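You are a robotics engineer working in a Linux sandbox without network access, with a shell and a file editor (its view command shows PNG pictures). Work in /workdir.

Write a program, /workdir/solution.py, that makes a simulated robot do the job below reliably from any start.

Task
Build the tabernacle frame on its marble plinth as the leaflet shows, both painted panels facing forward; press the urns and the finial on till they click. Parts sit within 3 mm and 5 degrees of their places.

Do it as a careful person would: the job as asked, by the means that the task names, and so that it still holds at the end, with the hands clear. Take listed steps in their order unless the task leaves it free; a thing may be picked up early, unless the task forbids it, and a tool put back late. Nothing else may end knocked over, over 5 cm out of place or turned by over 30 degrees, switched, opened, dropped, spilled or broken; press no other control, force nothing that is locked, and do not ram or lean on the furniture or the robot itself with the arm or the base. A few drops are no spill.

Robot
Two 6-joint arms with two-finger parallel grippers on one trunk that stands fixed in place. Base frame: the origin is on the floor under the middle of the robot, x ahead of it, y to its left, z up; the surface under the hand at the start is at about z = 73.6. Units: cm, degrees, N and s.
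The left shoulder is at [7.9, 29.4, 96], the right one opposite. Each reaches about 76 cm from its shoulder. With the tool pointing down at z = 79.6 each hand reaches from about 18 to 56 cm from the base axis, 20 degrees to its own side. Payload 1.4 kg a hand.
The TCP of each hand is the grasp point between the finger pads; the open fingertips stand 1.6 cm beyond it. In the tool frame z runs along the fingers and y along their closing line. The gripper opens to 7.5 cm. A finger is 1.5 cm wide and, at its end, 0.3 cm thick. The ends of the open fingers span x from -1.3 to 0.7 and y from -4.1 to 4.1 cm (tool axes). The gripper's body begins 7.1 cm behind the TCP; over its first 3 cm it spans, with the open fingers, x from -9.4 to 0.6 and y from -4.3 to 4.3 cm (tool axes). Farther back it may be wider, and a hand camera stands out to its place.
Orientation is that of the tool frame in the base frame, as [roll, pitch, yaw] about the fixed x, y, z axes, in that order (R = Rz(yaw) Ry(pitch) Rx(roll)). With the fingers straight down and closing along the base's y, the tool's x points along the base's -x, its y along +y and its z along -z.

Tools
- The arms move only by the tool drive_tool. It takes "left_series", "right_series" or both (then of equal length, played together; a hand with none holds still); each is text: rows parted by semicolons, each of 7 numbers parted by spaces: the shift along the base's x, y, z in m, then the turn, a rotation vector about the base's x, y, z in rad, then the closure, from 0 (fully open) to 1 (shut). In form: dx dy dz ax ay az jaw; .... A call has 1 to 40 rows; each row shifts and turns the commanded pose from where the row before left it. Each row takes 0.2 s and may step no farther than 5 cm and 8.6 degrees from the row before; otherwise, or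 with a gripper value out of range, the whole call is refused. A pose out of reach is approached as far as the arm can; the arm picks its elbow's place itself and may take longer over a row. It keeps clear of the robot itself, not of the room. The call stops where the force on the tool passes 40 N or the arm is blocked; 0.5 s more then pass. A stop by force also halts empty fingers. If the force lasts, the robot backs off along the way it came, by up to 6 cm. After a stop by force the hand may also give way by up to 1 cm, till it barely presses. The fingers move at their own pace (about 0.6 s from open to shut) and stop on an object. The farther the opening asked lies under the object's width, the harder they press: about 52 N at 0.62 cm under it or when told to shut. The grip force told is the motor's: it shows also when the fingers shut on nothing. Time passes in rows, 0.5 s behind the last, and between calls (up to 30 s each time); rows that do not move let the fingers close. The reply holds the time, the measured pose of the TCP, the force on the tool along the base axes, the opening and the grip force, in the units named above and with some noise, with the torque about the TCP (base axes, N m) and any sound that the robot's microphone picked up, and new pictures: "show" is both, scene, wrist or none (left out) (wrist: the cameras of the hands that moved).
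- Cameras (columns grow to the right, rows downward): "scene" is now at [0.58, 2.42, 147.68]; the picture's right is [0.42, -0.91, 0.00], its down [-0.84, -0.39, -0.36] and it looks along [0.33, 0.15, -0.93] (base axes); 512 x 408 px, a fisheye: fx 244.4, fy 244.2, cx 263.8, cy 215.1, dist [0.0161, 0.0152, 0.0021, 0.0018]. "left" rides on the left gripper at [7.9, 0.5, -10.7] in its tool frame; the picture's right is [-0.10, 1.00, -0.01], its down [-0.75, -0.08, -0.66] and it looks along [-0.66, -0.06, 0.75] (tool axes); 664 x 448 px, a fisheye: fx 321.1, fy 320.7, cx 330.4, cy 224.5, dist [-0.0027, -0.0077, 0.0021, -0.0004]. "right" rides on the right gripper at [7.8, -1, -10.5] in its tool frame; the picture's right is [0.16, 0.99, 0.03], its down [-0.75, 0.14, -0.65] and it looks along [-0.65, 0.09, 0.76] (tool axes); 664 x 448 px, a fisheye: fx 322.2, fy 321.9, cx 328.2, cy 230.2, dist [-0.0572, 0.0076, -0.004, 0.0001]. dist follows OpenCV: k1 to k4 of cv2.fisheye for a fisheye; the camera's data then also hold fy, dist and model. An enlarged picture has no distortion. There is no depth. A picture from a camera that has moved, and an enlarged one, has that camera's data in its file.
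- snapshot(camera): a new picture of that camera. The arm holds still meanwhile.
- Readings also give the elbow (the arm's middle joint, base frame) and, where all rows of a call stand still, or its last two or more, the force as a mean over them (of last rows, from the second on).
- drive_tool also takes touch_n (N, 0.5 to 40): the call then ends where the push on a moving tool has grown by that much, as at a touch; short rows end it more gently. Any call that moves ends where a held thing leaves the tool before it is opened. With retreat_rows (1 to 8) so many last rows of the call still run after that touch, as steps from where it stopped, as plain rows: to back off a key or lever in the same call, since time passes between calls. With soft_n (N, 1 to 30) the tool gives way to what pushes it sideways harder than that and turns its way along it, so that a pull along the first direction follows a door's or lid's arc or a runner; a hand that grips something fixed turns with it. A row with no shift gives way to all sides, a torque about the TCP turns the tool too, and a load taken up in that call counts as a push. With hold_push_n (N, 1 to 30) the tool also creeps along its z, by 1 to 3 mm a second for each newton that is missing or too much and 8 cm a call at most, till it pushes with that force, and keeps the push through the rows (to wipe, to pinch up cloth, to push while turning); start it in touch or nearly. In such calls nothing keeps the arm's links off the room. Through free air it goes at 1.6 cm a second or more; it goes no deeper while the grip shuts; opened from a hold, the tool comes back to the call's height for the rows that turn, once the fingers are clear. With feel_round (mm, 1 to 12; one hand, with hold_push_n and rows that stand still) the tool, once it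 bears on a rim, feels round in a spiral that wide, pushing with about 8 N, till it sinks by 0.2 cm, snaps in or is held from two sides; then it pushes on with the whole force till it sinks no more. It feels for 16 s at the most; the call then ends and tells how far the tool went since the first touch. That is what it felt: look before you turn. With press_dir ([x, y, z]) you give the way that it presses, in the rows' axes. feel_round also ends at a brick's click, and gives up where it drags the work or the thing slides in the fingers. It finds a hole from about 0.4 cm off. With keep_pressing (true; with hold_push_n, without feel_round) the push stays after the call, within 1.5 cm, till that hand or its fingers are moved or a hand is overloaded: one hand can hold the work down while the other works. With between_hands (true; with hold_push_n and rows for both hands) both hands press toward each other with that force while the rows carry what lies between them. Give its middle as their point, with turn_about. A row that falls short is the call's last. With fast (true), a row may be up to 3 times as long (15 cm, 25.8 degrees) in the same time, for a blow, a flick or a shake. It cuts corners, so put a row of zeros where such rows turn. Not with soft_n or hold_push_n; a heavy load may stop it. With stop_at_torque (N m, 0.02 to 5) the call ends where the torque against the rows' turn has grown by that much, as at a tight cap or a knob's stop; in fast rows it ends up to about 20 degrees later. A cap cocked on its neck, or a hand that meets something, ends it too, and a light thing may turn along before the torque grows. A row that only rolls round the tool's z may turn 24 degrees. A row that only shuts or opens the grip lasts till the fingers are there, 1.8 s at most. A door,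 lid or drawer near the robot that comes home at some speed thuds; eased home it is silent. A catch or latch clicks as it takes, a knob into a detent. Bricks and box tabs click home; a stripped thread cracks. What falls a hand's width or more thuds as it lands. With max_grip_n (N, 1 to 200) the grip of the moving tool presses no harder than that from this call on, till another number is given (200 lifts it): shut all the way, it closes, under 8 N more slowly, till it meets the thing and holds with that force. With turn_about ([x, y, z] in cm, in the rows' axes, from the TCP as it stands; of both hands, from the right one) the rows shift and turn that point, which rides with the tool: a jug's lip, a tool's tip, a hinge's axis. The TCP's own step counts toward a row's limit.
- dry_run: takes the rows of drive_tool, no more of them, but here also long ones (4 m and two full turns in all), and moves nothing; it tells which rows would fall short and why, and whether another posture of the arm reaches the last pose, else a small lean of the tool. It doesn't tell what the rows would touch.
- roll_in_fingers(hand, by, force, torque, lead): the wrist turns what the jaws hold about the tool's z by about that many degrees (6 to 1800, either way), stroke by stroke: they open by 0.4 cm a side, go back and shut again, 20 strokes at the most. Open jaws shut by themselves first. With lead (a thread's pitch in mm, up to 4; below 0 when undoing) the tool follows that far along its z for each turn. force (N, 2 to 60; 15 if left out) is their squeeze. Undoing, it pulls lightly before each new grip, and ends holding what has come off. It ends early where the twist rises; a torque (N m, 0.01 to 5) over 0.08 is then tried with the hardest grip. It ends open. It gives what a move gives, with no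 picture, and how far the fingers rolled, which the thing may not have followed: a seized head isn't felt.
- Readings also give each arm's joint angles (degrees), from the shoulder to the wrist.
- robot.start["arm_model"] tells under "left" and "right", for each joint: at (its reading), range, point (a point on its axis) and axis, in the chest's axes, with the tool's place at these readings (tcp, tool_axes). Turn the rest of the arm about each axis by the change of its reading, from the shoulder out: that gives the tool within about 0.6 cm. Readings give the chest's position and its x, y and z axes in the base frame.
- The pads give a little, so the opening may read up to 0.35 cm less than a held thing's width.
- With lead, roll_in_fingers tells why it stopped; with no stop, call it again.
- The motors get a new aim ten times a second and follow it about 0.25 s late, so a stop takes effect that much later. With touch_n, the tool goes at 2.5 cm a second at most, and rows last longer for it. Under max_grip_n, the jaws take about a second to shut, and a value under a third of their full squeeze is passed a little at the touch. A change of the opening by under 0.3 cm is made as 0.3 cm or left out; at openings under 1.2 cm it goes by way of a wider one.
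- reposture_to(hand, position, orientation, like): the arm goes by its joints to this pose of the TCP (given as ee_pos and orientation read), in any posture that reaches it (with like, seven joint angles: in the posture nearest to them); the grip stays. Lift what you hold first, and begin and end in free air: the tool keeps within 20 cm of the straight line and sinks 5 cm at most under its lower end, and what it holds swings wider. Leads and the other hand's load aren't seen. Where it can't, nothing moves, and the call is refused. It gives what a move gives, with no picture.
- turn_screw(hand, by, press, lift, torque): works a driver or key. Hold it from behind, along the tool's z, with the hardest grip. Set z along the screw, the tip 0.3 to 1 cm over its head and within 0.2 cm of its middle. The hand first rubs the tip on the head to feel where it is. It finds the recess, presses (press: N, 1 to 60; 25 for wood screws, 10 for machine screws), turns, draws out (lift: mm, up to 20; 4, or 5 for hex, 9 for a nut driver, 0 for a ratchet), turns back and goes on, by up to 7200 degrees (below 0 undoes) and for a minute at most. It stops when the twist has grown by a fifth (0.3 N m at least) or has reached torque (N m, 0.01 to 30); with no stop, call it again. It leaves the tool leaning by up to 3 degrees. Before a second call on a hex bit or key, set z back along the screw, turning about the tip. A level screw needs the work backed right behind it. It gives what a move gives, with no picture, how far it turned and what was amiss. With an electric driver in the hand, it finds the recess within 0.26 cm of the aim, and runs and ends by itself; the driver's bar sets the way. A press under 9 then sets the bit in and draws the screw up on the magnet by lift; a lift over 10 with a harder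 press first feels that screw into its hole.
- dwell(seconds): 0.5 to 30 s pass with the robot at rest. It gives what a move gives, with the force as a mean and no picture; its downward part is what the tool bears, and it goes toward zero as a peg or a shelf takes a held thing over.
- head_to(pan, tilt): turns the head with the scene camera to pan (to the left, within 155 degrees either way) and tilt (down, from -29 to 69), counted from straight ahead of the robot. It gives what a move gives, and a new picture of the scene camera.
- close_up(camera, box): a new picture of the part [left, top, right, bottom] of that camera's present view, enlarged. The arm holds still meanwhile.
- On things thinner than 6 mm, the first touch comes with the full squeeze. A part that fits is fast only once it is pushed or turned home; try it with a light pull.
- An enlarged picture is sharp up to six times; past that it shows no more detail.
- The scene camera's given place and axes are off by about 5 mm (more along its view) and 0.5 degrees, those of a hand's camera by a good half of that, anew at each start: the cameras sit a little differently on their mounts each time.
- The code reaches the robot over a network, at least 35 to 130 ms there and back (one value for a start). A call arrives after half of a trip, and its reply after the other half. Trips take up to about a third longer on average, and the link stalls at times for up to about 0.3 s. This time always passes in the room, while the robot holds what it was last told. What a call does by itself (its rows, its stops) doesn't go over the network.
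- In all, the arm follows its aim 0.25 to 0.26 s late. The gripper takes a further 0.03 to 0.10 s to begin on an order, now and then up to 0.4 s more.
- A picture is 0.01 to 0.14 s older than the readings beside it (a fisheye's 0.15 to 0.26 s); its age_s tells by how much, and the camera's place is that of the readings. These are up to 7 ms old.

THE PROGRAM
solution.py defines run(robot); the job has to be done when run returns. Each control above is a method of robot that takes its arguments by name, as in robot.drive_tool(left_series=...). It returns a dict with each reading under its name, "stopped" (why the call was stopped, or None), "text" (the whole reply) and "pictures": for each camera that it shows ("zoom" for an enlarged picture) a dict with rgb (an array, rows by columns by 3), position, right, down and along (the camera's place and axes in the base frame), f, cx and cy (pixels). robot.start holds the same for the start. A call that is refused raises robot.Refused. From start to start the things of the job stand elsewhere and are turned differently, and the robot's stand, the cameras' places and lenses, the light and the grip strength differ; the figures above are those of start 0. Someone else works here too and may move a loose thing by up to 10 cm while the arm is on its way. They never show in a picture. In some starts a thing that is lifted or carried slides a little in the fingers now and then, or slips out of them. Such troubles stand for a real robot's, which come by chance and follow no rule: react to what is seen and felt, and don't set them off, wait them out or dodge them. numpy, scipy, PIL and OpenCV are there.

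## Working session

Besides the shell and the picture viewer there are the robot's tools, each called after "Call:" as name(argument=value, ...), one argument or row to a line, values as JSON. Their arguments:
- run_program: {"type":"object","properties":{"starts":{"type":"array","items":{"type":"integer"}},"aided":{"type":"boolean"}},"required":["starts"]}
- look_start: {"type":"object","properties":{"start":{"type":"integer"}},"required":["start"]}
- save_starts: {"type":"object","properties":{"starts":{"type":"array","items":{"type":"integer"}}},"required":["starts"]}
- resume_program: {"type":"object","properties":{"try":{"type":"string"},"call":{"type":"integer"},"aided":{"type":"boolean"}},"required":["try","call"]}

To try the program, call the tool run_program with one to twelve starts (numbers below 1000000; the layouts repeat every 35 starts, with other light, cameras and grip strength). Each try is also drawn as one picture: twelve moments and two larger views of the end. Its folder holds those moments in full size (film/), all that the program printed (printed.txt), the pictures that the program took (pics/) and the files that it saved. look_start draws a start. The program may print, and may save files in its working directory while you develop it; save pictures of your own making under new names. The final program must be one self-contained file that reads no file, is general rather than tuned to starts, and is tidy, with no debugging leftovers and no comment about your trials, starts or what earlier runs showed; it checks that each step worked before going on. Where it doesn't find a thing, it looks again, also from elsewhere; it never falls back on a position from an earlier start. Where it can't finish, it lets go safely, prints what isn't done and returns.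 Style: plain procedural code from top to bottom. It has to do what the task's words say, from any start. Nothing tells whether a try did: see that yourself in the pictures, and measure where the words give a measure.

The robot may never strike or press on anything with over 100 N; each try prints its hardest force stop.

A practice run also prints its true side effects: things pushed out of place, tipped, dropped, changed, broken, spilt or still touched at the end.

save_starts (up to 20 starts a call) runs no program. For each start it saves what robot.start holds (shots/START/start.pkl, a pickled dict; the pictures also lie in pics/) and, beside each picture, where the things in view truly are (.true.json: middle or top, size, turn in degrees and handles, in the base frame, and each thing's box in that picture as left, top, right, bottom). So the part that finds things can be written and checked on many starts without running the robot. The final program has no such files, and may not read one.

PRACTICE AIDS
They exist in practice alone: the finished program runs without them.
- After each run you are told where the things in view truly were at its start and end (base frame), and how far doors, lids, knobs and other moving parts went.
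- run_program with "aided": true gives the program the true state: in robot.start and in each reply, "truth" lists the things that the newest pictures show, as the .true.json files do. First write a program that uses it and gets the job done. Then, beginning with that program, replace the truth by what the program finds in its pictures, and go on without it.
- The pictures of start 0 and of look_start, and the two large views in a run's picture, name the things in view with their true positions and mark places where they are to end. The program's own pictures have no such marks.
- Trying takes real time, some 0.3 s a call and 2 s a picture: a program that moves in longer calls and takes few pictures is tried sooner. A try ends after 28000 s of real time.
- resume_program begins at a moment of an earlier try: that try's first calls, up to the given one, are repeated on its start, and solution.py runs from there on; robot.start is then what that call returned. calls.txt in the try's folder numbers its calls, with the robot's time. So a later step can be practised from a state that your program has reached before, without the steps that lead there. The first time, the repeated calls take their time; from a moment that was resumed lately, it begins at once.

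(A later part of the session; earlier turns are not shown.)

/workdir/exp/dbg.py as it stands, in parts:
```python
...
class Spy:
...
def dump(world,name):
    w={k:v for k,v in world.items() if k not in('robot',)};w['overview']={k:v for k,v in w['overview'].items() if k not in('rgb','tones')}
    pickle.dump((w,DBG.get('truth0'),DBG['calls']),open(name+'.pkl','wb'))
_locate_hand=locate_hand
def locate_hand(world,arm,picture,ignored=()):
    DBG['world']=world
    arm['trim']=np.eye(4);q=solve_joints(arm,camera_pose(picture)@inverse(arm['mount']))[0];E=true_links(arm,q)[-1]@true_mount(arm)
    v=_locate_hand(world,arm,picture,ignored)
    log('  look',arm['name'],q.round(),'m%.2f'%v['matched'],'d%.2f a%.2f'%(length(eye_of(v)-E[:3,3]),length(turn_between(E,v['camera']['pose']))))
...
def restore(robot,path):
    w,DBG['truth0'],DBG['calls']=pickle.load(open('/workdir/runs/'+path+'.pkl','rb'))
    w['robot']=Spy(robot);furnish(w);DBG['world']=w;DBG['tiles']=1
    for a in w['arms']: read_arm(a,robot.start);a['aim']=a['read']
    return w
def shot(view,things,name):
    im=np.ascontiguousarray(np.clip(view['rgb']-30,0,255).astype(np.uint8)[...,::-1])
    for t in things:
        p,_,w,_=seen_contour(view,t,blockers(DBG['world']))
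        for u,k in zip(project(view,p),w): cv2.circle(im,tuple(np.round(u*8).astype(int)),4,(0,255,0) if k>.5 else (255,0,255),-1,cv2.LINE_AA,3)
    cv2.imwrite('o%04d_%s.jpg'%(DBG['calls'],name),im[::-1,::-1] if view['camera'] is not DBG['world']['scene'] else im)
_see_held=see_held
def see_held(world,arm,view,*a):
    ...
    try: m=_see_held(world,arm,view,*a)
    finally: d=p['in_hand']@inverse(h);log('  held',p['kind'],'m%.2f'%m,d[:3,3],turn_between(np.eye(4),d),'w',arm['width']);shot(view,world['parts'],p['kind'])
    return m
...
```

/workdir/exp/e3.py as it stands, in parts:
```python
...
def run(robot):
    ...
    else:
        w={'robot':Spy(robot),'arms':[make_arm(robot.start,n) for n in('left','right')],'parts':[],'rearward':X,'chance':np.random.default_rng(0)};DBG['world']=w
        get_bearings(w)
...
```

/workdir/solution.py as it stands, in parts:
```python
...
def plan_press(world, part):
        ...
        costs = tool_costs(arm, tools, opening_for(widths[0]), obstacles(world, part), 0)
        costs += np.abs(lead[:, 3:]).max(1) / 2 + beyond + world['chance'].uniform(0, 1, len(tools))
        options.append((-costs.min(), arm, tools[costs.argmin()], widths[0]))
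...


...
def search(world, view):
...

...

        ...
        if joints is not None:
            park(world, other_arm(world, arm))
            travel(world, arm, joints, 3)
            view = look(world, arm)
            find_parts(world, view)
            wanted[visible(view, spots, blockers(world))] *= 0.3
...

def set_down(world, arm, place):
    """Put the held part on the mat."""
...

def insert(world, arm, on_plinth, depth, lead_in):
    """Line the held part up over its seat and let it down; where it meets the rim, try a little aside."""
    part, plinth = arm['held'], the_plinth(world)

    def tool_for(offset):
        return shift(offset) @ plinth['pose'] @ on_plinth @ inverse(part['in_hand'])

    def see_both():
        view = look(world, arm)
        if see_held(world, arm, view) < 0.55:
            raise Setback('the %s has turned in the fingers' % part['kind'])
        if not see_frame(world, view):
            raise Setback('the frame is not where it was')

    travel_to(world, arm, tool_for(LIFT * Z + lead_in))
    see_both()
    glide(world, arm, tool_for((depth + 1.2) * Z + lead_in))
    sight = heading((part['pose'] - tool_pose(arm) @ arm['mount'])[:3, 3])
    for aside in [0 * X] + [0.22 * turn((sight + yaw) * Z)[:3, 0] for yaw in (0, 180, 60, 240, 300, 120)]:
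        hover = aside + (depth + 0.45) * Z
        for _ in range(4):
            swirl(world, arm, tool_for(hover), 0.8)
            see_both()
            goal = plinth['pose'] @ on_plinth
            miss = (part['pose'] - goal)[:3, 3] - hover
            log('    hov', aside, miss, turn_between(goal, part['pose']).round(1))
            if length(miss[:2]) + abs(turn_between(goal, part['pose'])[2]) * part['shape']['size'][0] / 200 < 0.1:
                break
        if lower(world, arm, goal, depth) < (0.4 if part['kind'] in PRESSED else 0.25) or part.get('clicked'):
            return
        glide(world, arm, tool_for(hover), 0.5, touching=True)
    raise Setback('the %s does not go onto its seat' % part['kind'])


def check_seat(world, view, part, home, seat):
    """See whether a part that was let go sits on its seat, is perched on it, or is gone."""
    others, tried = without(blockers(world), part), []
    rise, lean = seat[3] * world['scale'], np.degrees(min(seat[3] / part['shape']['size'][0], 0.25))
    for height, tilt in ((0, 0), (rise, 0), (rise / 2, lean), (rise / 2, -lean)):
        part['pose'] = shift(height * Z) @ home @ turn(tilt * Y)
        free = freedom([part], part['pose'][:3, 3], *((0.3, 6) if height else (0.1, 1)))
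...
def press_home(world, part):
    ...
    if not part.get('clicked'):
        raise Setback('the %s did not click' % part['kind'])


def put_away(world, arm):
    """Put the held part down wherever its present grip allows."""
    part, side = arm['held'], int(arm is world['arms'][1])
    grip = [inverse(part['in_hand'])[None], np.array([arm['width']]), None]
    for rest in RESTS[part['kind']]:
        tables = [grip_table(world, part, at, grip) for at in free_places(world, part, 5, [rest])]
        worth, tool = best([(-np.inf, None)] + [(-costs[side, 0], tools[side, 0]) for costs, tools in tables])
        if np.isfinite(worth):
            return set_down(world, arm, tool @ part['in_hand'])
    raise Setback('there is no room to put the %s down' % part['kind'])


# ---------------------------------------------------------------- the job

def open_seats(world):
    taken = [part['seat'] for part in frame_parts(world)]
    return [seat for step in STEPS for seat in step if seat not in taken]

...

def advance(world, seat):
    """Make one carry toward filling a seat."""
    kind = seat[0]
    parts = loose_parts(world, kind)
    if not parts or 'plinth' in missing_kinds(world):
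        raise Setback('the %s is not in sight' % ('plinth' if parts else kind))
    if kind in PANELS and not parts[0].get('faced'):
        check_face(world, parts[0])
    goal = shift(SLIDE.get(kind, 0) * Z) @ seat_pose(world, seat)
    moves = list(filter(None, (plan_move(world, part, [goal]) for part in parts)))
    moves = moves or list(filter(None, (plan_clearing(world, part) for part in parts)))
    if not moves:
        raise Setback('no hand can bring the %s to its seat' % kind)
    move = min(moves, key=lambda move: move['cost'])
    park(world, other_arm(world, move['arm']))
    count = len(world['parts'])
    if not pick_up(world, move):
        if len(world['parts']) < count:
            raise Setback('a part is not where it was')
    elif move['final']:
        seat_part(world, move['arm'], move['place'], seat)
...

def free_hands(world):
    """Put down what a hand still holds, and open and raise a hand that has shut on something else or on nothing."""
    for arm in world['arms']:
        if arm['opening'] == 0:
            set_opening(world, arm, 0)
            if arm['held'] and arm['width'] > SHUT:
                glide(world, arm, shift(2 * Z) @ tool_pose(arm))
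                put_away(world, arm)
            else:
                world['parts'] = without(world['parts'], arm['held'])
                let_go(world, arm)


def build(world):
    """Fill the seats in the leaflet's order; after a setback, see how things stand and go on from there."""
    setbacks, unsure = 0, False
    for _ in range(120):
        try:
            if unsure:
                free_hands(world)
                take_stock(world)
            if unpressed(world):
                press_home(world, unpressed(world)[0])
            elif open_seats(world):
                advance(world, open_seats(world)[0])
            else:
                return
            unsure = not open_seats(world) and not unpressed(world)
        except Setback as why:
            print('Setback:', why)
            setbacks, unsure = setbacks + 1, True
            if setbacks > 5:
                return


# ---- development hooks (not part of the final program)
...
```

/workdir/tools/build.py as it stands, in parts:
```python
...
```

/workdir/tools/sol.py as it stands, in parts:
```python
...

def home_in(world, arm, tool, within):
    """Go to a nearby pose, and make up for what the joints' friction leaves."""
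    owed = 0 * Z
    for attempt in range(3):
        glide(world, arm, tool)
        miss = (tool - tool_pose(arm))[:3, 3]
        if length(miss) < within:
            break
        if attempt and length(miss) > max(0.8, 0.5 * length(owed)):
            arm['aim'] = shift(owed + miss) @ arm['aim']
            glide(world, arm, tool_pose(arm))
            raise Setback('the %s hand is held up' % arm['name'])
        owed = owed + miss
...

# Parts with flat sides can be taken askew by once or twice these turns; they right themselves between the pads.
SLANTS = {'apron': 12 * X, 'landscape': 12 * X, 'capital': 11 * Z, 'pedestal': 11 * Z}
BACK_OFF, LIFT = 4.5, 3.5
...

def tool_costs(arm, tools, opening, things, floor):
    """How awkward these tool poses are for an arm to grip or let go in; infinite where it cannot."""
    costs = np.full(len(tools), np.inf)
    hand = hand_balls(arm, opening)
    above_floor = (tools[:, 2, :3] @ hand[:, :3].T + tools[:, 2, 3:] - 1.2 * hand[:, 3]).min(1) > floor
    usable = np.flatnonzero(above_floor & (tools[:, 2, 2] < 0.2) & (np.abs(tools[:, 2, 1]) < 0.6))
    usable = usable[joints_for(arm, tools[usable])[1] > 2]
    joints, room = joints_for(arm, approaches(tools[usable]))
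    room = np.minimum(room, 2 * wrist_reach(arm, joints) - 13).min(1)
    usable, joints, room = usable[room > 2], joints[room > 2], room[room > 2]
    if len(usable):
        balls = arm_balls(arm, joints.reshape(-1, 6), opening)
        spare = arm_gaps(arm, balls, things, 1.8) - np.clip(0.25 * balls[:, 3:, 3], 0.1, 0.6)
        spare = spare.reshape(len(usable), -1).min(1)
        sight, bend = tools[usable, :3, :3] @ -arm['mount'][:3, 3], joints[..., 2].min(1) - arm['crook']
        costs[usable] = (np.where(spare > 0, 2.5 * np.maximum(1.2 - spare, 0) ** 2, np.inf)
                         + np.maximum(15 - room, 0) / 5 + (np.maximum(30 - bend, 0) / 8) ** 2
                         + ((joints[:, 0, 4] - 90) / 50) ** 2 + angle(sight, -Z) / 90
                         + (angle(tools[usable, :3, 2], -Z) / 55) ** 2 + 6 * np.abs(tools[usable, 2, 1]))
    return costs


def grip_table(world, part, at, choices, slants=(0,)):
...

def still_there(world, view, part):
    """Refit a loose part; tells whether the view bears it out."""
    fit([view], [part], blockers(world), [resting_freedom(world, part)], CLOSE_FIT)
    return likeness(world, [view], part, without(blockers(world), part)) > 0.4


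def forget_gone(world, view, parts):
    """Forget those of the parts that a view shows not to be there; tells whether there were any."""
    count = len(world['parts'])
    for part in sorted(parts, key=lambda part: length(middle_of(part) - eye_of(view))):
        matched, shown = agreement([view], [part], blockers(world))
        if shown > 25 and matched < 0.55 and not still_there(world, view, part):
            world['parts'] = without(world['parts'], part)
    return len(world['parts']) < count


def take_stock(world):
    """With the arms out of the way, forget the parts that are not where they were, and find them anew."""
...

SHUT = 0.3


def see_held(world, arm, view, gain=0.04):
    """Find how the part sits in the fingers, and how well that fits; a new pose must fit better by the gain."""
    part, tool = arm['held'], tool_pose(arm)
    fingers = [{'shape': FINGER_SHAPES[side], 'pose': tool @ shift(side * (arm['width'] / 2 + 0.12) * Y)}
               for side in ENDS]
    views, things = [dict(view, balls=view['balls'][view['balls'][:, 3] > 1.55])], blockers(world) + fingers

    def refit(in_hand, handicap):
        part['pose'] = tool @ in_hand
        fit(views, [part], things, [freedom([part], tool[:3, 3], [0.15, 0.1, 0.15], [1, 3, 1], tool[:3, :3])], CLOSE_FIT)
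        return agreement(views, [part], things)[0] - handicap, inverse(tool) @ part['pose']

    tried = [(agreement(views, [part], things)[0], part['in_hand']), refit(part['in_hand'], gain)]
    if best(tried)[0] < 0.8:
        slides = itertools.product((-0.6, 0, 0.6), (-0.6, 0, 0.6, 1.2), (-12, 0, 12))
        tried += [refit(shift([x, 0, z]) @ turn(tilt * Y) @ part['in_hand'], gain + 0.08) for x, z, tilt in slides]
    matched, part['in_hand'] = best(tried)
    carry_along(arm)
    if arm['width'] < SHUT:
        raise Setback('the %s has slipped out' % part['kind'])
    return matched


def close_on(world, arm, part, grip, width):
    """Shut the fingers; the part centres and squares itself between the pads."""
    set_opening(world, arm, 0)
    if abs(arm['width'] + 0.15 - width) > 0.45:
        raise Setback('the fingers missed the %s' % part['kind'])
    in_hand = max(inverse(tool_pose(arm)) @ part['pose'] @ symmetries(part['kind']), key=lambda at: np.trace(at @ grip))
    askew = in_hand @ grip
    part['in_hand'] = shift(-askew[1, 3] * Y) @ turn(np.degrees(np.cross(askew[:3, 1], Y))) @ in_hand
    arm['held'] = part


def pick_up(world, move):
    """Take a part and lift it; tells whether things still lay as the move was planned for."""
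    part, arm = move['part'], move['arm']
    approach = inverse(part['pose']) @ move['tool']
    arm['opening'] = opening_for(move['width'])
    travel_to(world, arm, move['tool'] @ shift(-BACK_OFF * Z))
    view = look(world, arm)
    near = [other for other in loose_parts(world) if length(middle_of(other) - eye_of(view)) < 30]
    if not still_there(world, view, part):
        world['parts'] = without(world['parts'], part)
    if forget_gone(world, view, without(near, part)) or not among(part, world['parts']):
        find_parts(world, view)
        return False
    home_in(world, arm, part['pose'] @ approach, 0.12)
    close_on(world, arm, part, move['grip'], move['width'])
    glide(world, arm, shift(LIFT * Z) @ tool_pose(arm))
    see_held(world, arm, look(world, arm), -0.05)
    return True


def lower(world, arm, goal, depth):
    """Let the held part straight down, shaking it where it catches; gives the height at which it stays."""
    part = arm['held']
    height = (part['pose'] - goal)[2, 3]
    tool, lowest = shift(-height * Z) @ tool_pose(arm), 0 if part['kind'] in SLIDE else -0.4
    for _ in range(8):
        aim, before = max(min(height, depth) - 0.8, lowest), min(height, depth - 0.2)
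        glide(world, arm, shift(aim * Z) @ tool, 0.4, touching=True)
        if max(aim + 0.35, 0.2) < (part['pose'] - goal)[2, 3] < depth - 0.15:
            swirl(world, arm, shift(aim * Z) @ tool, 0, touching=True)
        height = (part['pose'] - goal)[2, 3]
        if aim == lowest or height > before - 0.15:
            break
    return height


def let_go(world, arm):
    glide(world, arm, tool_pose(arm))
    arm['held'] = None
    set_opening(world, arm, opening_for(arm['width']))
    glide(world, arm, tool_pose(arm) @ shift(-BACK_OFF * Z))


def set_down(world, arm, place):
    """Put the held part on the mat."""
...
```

```bash
cd /workdir/tools && python - <<'E'
from ed import *
sub('80',"'pedestal': 11 * Z}","'pedestal': 11 * Z, 'base': 8 * X}")
sub('80',"# Parts with flat sides can be taken askew by once or twice these turns;","# Some parts can be taken askew by once or twice these turns;")
fn('tool_costs','''
def tool_costs(arm, tools, opening, things, floor):
    """How awkward these tool poses are for an arm to grip or let go in; infinite where it cannot."""
    costs = np.full(len(tools), np.inf)
    hand = hand_balls(arm, opening)
    above_floor = (tools[:, 2, :3] @ hand[:, :3].T + tools[:, 2, 3:] - 1.2 * hand[:, 3]).min(1) > floor
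    usable = np.flatnonzero(above_floor & (tools[:, 2, 2] < 0.2) & (np.abs(tools[:, 2, 1]) < 0.6))
    usable = usable[joints_for(arm, tools[usable])[1] > 2]
    joints, room = joints_for(arm, approaches(tools[usable]))
    room = np.minimum(room, 2 * wrist_reach(arm, joints) - 13).min(1)
    usable, joints, room = usable[room > 2], joints[room > 2], room[room > 2]
    if len(usable):
        balls = arm_balls(arm, joints.reshape(-1, 6), opening)
        apart, margins = arm_gaps(arm, balls, things, 1.8), np.clip(0.25 * balls[:, 3:, 3], 0.1, 0.6)
        least, spare = (gap.reshape(len(usable), -1).min(1) for gap in (apart - margins / 2, apart - margins))
        sight, bend = tools[usable, :3, :3] @ -arm['mount'][:3, 3], joints[..., 2].min(1) - arm['crook']
        tight = np.where(least > 0, 2.5 * np.maximum(1.2 - spare, 0) ** 2 + 40 * np.maximum(-spare, 0), np.inf)
        strained = np.maximum(15 - room, 0) / 5 + (np.maximum(30 - bend, 0) / 8) ** 2 + (joints[:, 0, 4] / 50 - 1.8) ** 2
        tilted = angle(sight, -Z) / 90 + (angle(tools[usable, :3, 2], -Z) / 55) ** 2 + 6 * np.abs(tools[usable, 2, 1])
        costs[usable] = tight + strained + tilted
    return costs
''')

fn('forget_gone','''
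def forget_gone(world, view, parts):
    """Forget those of the parts that a view shows not to be there, but keep clear of their places for a while."""
    for part in sorted(parts, key=lambda part: length(middle_of(part) - eye_of(view))):
        matched, shown = agreement([view], [part], blockers(world))
        if shown > 25 and matched < 0.55 and not still_there(world, view, part):
            forget(world, part)
''')
fn('still_there','''
def still_there(world, view, part):
    """Refit a loose part; tells whether the view bears it out."""
    before = part['pose']
    fit([view], [part], blockers(world), [resting_freedom(world, part)], CLOSE_FIT)
    matched, shown = agreement([view], [part], blockers(world))
    if likeness(world, [view], part, without(blockers(world), part)) > 0.4 or (matched > 0.8 and shown > 15):
        return True
    part['pose'] = before
    return False


def forget(world, part):
    world['parts'], world['ghosts'] = without(world['parts'], part), world['ghosts'] + [part]
''')
fn('take_stock','''
def follow_mat(world, view):
    """Should the mat have slid, move all that is on it along."""
    mat, things = world['mat'], blockers(world)
    trial = dict(mat)
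    fit([view], [trial], without(things, mat), [freedom([trial], mat['pose'][:3, 3], [3, 3, 0.001], [0.001, 0.001, 4])],
        np.geomspace(2.5, 0.05, 14))
    if agreement([view], [trial], without(things, mat))[0] > agreement([view], [mat], without(things, mat))[0] + 0.1:
        slide = trial['pose'] @ inverse(mat['pose'])
        for thing in world['parts'] + [mat, world['racks'], world['easel']]:
            thing['pose'] = slide @ thing['pose']


def take_stock(world):
    """With the arms out of the way, forget the parts that are not where they were, and find them anew."""
    for arm in world['arms']:
        park(world, arm)
    view = survey(world, world['mat']['pose'][2, 3])
    follow_mat(world, view)
    frame = sorted(frame_parts(world), key=lambda part: part['seat'][2])
    if frame and not see_frame(world, view, CLOSE_FIT):
        for reach, yaws in ((12, range(-90, 90, 4)), (2, range(-4, 5))):
            slide_into_line(view, frame, without(blockers(world), *frame), reach, yaws)
        see_frame(world, view, CLOSE_FIT)
    forget_gone(world, view, world['parts'])
    world['ghosts'] = []
    find_parts(world, view)
    search(world, view)
''')

fn('see_held','''
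def see_held(world, arm, view, gain=0.04):
    """Find how the part sits in the fingers, and how well that fits; a new pose must fit better by the gain."""
    part, tool = arm['held'], tool_pose(arm)
    things = blockers(world) + [{'shape': FINGER_SHAPES[side], 'pose': tool @ shift(side * (arm['width'] / 2 + 0.12) * Y)}
                                for side in ENDS]
    views = [dict(view, balls=without_fingers(view['balls']))] + glance(world, part, things)

    def refit(in_hand, handicap):
        part['pose'] = tool @ in_hand
        fit(views, [part], things, [freedom([part], tool[:3, 3], [0.2, 0.1, 0.2], [1, 3, 1], tool[:3, :3])], CLOSE_FIT)
        return agreement(views, [part], things)[0] - handicap, inverse(tool) @ part['pose']

    tried = [(agreement(views, [part], things)[0], part['in_hand']), refit(part['in_hand'], gain)]
    if best(tried)[0] < 0.75:
        slides = itertools.product((-0.7, 0, 0.7), (-0.6, 0, 0.6, 1.2), (-12, 0, 12))
        tried += [refit(shift([x, 0, z]) @ turn(tilt * Y) @ part['in_hand'], gain + 0.08) for x, z, tilt in slides]
    matched, part['in_hand'] = best(tried)
    carry_along(arm)
    log('  views', [np.array(agreement([v], [part], things)) for v in views], np.array([t[0] for t in tried[:2]]), len(tried))
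    shot(views, world['parts'], part['kind'])
    if arm['width'] < SHUT:
        raise Setback('the %s has slipped out' % part['kind'])
    return matched
''')
fn('glance','''
def without_fingers(balls):
    return balls[balls[:, 3] > FINGER[:, 3].max()]


def glance(world, part, things):
    """An enlarged view of a part from the scene camera, in a list that is empty if the part is hidden."""
    camera, balls, middle = dict(world['scene']), without_fingers(robot_balls(world)), middle_of(part)
    if seen_contour(dict(world['overview'], balls=balls), part, things)[2].sum() < 20:
        return []
    around = middle + (part['shape']['radius'] + 3) * compass(4) @ camera['pose'][:3, :3].T
    view = make_view(mosaic([enlarged(world, 'scene', world['overview'], around, 35)], 1200), camera, balls)
    fit([view], landmarks(world, part), things, [freedom([camera], middle, 0.1, 0.1)], (0.15, 0.1, 0.07, 0.04))
    return [view]
''')
fn('close_on','''
def close_on(world, arm, part, grip, width):
    """Shut the fingers; the part centres and squares itself between the pads.

    A part that is taken askew gets a light grip at first, as a hard one would wedge it in its rack.
    """
    in_hand = max(inverse(tool_pose(arm)) @ part['pose'] @ symmetries(part['kind']), key=lambda at: np.trace(at @ grip))
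    askew = in_hand @ grip
    slant = angle(askew[:3, 1], Y)
    set_opening(world, arm, 0, max_grip_n=LIGHT_GRIP if slant > 5 and part['kind'] in PANELS else FULL_GRIP)
    if not -0.45 < arm['width'] + 0.15 - width < 0.45 + slant / 15:
        raise Setback('the fingers missed the %s' % part['kind'])
    part['in_hand'] = shift(-askew[1, 3] * Y) @ turn(np.degrees(np.cross(askew[:3, 1], Y))) @ in_hand
    arm['held'] = part
''')
sub('85',"SHUT = 0.3\n","SHUT = 0.3\nLIGHT_GRIP, FULL_GRIP = 5, 200\n")
fn('pick_up','''
def pick_up(world, move):
    """Take a part and lift it; tells whether things still lay as the move was planned for."""
    part, arm, count = move['part'], move['arm'], len(world['parts'])
    approach = inverse(part['pose']) @ move['tool']
    arm['opening'] = opening_for(move['width'])
    travel_to(world, arm, move['tool'] @ shift(-BACK_OFF * Z))
    view = look(world, arm)
    if not still_there(world, view, part):
        forget(world, part)
    forget_gone(world, view, [other for other in without(loose_parts(world), part)
                              if length(middle_of(other) - eye_of(view)) < 30])
    if world['ghosts']:
        find_parts(world, view)
        if len(world['parts']) < count:
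            raise Setback('a part is not where it was')
        world['ghosts'] = []
        return False
    home_in(world, arm, part['pose'] @ approach @ shift(-BACK_OFF * Z), 0.5)
    home_in(world, arm, part['pose'] @ approach @ shift(-0.4 * Z), 0.4)
    still_there(world, look(world, arm), part)
    home_in(world, arm, part['pose'] @ approach, 0.15)
    close_on(world, arm, part, move['grip'], move['width'])
    lift(world, arm, LIFT)
    set_opening(world, arm, 0, max_grip_n=FULL_GRIP)
    see_held(world, arm, look(world, arm), -0.05)
    return True


def lift(world, arm, height):
    """Raise the held part; where it does not come along, leave it."""
    start = tool_pose(arm)
    targets = np.array([shift(height * Z + back * unit(arm['foot'] - start[:3, 3])) @ start for back in (0, 0.5, 1, 2, 3)])
    try:
        home_in(world, arm, targets[np.minimum(joints_for(arm, targets)[1], 0).argmax()], 0.8)
    except Setback:
        if arm['width'] > SHUT and (tool_pose(arm) - start)[2, 3] < 1:
            let_go(world, arm)
        raise
''')
fn('home_in','''
def home_in(world, arm, tool, within):
    """Go to a nearby pose, and make up for what the joints' friction leaves."""
    misses = [(tool - tool_pose(arm))[:3, 3]]
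    while length(misses[-1]) > within and len(misses) < 4:
        glide(world, arm, tool)
        misses.append((tool - tool_pose(arm))[:3, 3])
        if len(misses) > 2 and length(misses[-1]) > max(0.8, 0.6 * length(misses[-2])):
            arm['aim'] = shift(sum(misses[1:])) @ arm['aim']
            glide(world, arm, tool_pose(arm))
            raise Setback('the %s hand is held up' % arm['name'])
''')
fn('let_go','''
def let_go(world, arm):
    glide(world, arm, tool_pose(arm))
    arm['held'] = None
    set_opening(world, arm, opening_for(arm['width']), max_grip_n=FULL_GRIP)
    retreats = np.array([tool_pose(arm) @ shift(-back * Z) for back in np.linspace(BACK_OFF, 0, 10)])
    glide(world, arm, retreats[np.minimum(joints_for(arm, retreats)[1], -1).argmax()])
''')
E
```

```text
(no output)
```

```bash
cd /workdir/tools && python - <<'E'
from ed import *
fn('set_down','''
def touch_down(world, arm, most):
    """Go on downward till the held part is borne, and let go."""
    tool = tool_pose(arm)
    for depth in np.arange(0.9, most, 0.4):
        glide(world, arm, shift(-depth * Z) @ tool, 0.4, touching=True)
        if (tool - tool_pose(arm))[2, 3] < 0.95 * depth - 0.2:
            break
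    let_go(world, arm)


def set_down(world, arm, place):
    """Put the held part on the mat."""
    part = arm['held']
    travel_to(world, arm, shift(LIFT * Z) @ place @ inverse(part['in_hand']))
    doubt = 0.6 if see_held(world, arm, look(world, arm)) > 0.55 else 3
    home_in(world, arm, shift(doubt * Z) @ place @ inverse(part['in_hand']), 0.3)
    touch_down(world, arm, doubt + 2)
    part['pose'] = settled(world, part['shape'], place[:3, :3], middle_of(part))
    if not still_there(world, look(world, arm, [part]), part):
        raise Setback('the %s did not stay where it was put' % part['kind'])
''')
fn('insert','''
def insert(world, arm, on_plinth, depth, lead_in):
    """Line the held part up over its seat and let it down; where it meets the rim, try a little aside."""
    part, plinth = arm['held'], the_plinth(world)

    def tool_for(offset):
        return shift(offset) @ plinth['pose'] @ on_plinth @ inverse(part['in_hand'])

    def check_grip():
        joints, room = joints_for(arm, approaches(tool_for(0 * Z))[:4])
        apart = arm_gaps(arm, arm_balls(arm, joints, arm['width']), obstacles(world, part), 1)
        if room.min() < -1 or apart.min() < -0.1:
            raise Setback('the grip on the %s no longer suits its seat' % part['kind'])

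    def see_both():
        view = look(world, arm)
        if see_held(world, arm, view) < 0.5:
            raise Setback('the %s has turned in the fingers' % part['kind'])
        if not see_frame(world, view):
            raise Setback('the frame is not where it was')
        check_grip()

    check_grip()
    travel_to(world, arm, tool_for(LIFT * Z + lead_in))
    see_both()
    glide(world, arm, tool_for((depth + 1.2) * Z + lead_in))
    sight = heading((part['pose'] - tool_pose(arm) @ arm['mount'])[:3, 3])
    for aside in [0 * X] + [0.22 * turn((sight + yaw) * Z)[:3, 0] for yaw in (180, 0, 120, 300, 240, 60)]:
        hover = aside + (depth + 0.45) * Z
        for _ in range(4):
            swirl(world, arm, tool_for(hover), 0.8)
            see_both()
            goal = plinth['pose'] @ on_plinth
            miss = (part['pose'] - goal)[:3, 3] - hover
            log('    hov', aside, miss, turn_between(goal, part['pose']).round(1), 'sight %.0f' % sight)
            if length(miss[:2]) + abs(turn_between(goal, part['pose'])[2]) * part['shape']['size'][0] / 200 < 0.1:
                break
        if lower(world, arm, goal, depth) < (0.4 if part['kind'] in PRESSED else 0.25) or part.get('clicked'):
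            return
        glide(world, arm, tool_for(hover), 0.5, touching=True)
    raise Setback('the %s does not go onto its seat' % part['kind'])
''')
fn('put_away','''
def put_away(world, arm):
    """Put the held part down wherever its present grip allows."""
    part, side = arm['held'], int(arm is world['arms'][1])
    grip = [inverse(part['in_hand'])[None], np.array([arm['width']]), None]
    hanging = turn_between(np.eye(4), DOWN @ part['in_hand'])
    for rest in RESTS[part['kind']] + [hanging]:
        tables = [grip_table(world, part, shift(0.5 * Z) @ at, grip) for at in free_places(world, part, 5, [rest])]
        worth, tool = best([(-np.inf, None)] + [(-costs[side, 0] - grudges(world, tools[side, 0]), tools[side, 0])
                                                for costs, tools in tables])
        if np.isfinite(worth):
            world['failures'].append(tool)
            set_down(world, arm, shift(-0.5 * Z) @ tool @ part['in_hand'])
            world['failures'].pop()
            return
    raise Setback('there is no room to put the %s down' % part['kind'])
''')
sub('80',"costs += np.abs(lead[:, 3:]).max(1) / 2 + beyond + world['chance'].uniform(0, 1, len(tools))","costs += np.abs(lead[:, 3:]).max(1) / 2 + beyond + grudges(world, tools)")
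sub('85',"""    park(world, other_arm(world, arm))
    travel_to(world, arm, tool @ shift(-BACK_OFF * Z))
""","""    park(world, other_arm(world, arm))
    world['failures'].append(tool)
    travel_to(world, arm, tool @ shift(-BACK_OFF * Z))
""")
sub('85',"""        raise Setback('the %s did not click' % part['kind'])
""","""        raise Setback('the %s did not click' % part['kind'])
    world['failures'].pop()
""")
fn('advance','''
def advance(world, seat):
    """Make one carry toward filling a seat. A tool pose counts among the failures till its step has worked."""
    kind = seat[0]
    parts = loose_parts(world, kind)
    if not parts or 'plinth' in missing_kinds(world):
        raise Setback('the %s is not in sight' % ('plinth' if parts else kind))
    if kind in PANELS and not parts[0].get('faced'):
        check_face(world, parts[0])
    move = plan_rescue(world) or plan_step(world, seat)
    park(world, other_arm(world, move['arm']))
    world['failures'].append(move['tool'])
    if pick_up(world, move):
        world['failures'][-1] = move['place'] @ move['grip']
        if move['final']:
            seat_part(world, move['arm'], move['place'], seat)
        else:
            set_down(world, move['arm'], move['place'])
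    world['failures'].pop()
''')
fn('free_hands','''
def free_hands(world):
    """Put down what a hand still holds, and open and raise a hand that has shut on something else or on nothing."""
    for arm in world['arms']:
        if arm['opening'] == 0:
            glide(world, arm, tool_pose(arm))
            if arm['held'] and arm['width'] > SHUT:
                lift(world, arm, 2.5)
                see_held(world, arm, look(world, arm))
                put_away(world, arm)
            else:
                world['parts'] = without(world['parts'], arm['held'])
                let_go(world, arm)
''')
fn('build','''
def build(world):
    """Fill the seats in the leaflet's order; after a setback, see how things stand and go on from there."""
    least_left, fruitless, unsure = np.inf, 0, False
    while fruitless < 14:
        try:
            if unsure:
                free_hands(world)
                take_stock(world)
            if unpressed(world):
                press_home(world, unpressed(world)[0])
            elif open_seats(world):
                advance(world, open_seats(world)[0])
            else:
                return
            unsure = not open_seats(world) and not unpressed(world)
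        except Setback as why:
            print('Setback:', why)
            fruitless, unsure = fruitless + 1, True
        left = 2 * len(open_seats(world)) + len(unpressed(world))
        least_left, fruitless = min(left, least_left), 0 if left < least_left else fruitless + 1
''')
sub('exp/dbg.py',""";shot(view,world['parts'],p['kind'])""","")
sub('exp/dbg.py',"""def shot(view,things,name):
""","""def shot(view,things,name):
    if isinstance(view,list): return [shot(v,things,name+'_s'*k) for k,v in enumerate(view)]
""")
sub('exp/dbg.py',"im[::-1,::-1] if view['camera'] is not DBG['world']['scene'] else im","im[::-1,::-1] if view['dist'] is not None else im")
sub('exp/dbg.py',"w['robot']=Spy(robot);furnish(w);","w['robot']=Spy(robot);w.setdefault('ghosts',[]);w.setdefault('failures',[]);furnish(w);w['grips']={k:grips(k,w['shapes'][k],w['scale']) for k in PINCHES};")
sub('exp/e3.py',"'parts':[],","'parts':[],'ghosts':[],'failures':[],")
sub('exp/dbg.py',"""    DBG['world']=world
    arm['trim']""","""    DBG['world']=world
    if 'grips' in world: dump(world,'k%04d'%DBG['calls'])
    arm['trim']""")
sub('exp/dbg.py',"""    w={k:v for k,v in world.items() if k not in('robot',)};w['overview']={k:v for k,v in w['overview'].items() if k not in('rgb','tones')}
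    pickle.dump((w,DBG.get('truth0'),DBG['calls']),open(name+'.pkl','wb'))
""","""    w={k:v for k,v in world.items() if k not in('robot','grips','shapes','fixtures','racks','easel','room','table')};w['overview']={k:v for k,v in w['overview'].items() if k not in('rgb','tones')}
    ps=w['parts']+[w['mat']];sh=[p.pop('shape') for p in ps]
    pickle.dump((w,DBG.get('truth0') if name[0]=='w' else DBG['truth'],DBG['calls']),open(name+'.pkl','wb'))
    for p,s in zip(ps,sh): p['shape']=s
""")
E
cd /workdir; python tools/build.py exp/dbg.py exp/e3.py; python -m pyflakes solution.py 2>/dev/null | head; python tools/tplan.py 1 13
```

```text
 1: l2 l2 r4 l2 l4 (land)r+rp/19 l2 r2 l/8 l4 r8 l3 l2 l4 - r5 - 4s
13: l/10 l2 r3 l1 l5 (colu)r+(land)r+rp17 r3 r1 l/8 l3 r3 l2 l2 l4 - r+r5 - 5s
```

```bash
cd /workdir && ls src exp tools && wc -l src/*.py && cat exp/e3.py
```

```text
exp:
dbg.py
e1.py
e2.py
e3.py
e4.py
lib0.py
survey0.py

src:
00_head.py
10_geom.py
20_shapes.py
25_kit.py
30_camera.py
40_fit.py
50_find.py
60_arm.py
62_body.py
65_move.py
70_look.py
80_plan.py
82_stock.py
85_skill.py
90_run.py

tools:
allplan.sh
ba.py
bav.py
build.py
crop.py
dev.py
dims.py
ed.py
errfit.py
ext.py
gap.py
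lay.py
mkworlds.py
mont.py
sol.py
sum.py
t1.py
tfind.py
tplan.py
    16 src/00_head.py
    61 src/10_geom.py
   113 src/20_shapes.py
   124 src/25_kit.py
   210 src/30_camera.py
    95 src/40_fit.py
   206 src/50_find.py
   146 src/60_arm.py
    68 src/62_body.py
   198 src/65_move.py
   151 src/70_look.py
   238 src/80_plan.py
   163 src/82_stock.py
   260 src/85_skill.py
    66 src/90_run.py
  2115 total
RESUME=None
def run(robot):
    if RESUME: w=restore(robot,RESUME)
    else:
        w={'robot':Spy(robot),'arms':[make_arm(robot.start,n) for n in('left','right')],'parts':[],'ghosts':[],'failures':[],'rearward':X,'chance':np.random.default_rng(0)};DBG['world']=w
        get_bearings(w)
    build(w);log('open',open_seats(w))
    dump(w,'w%04d'%DBG['calls'])
```

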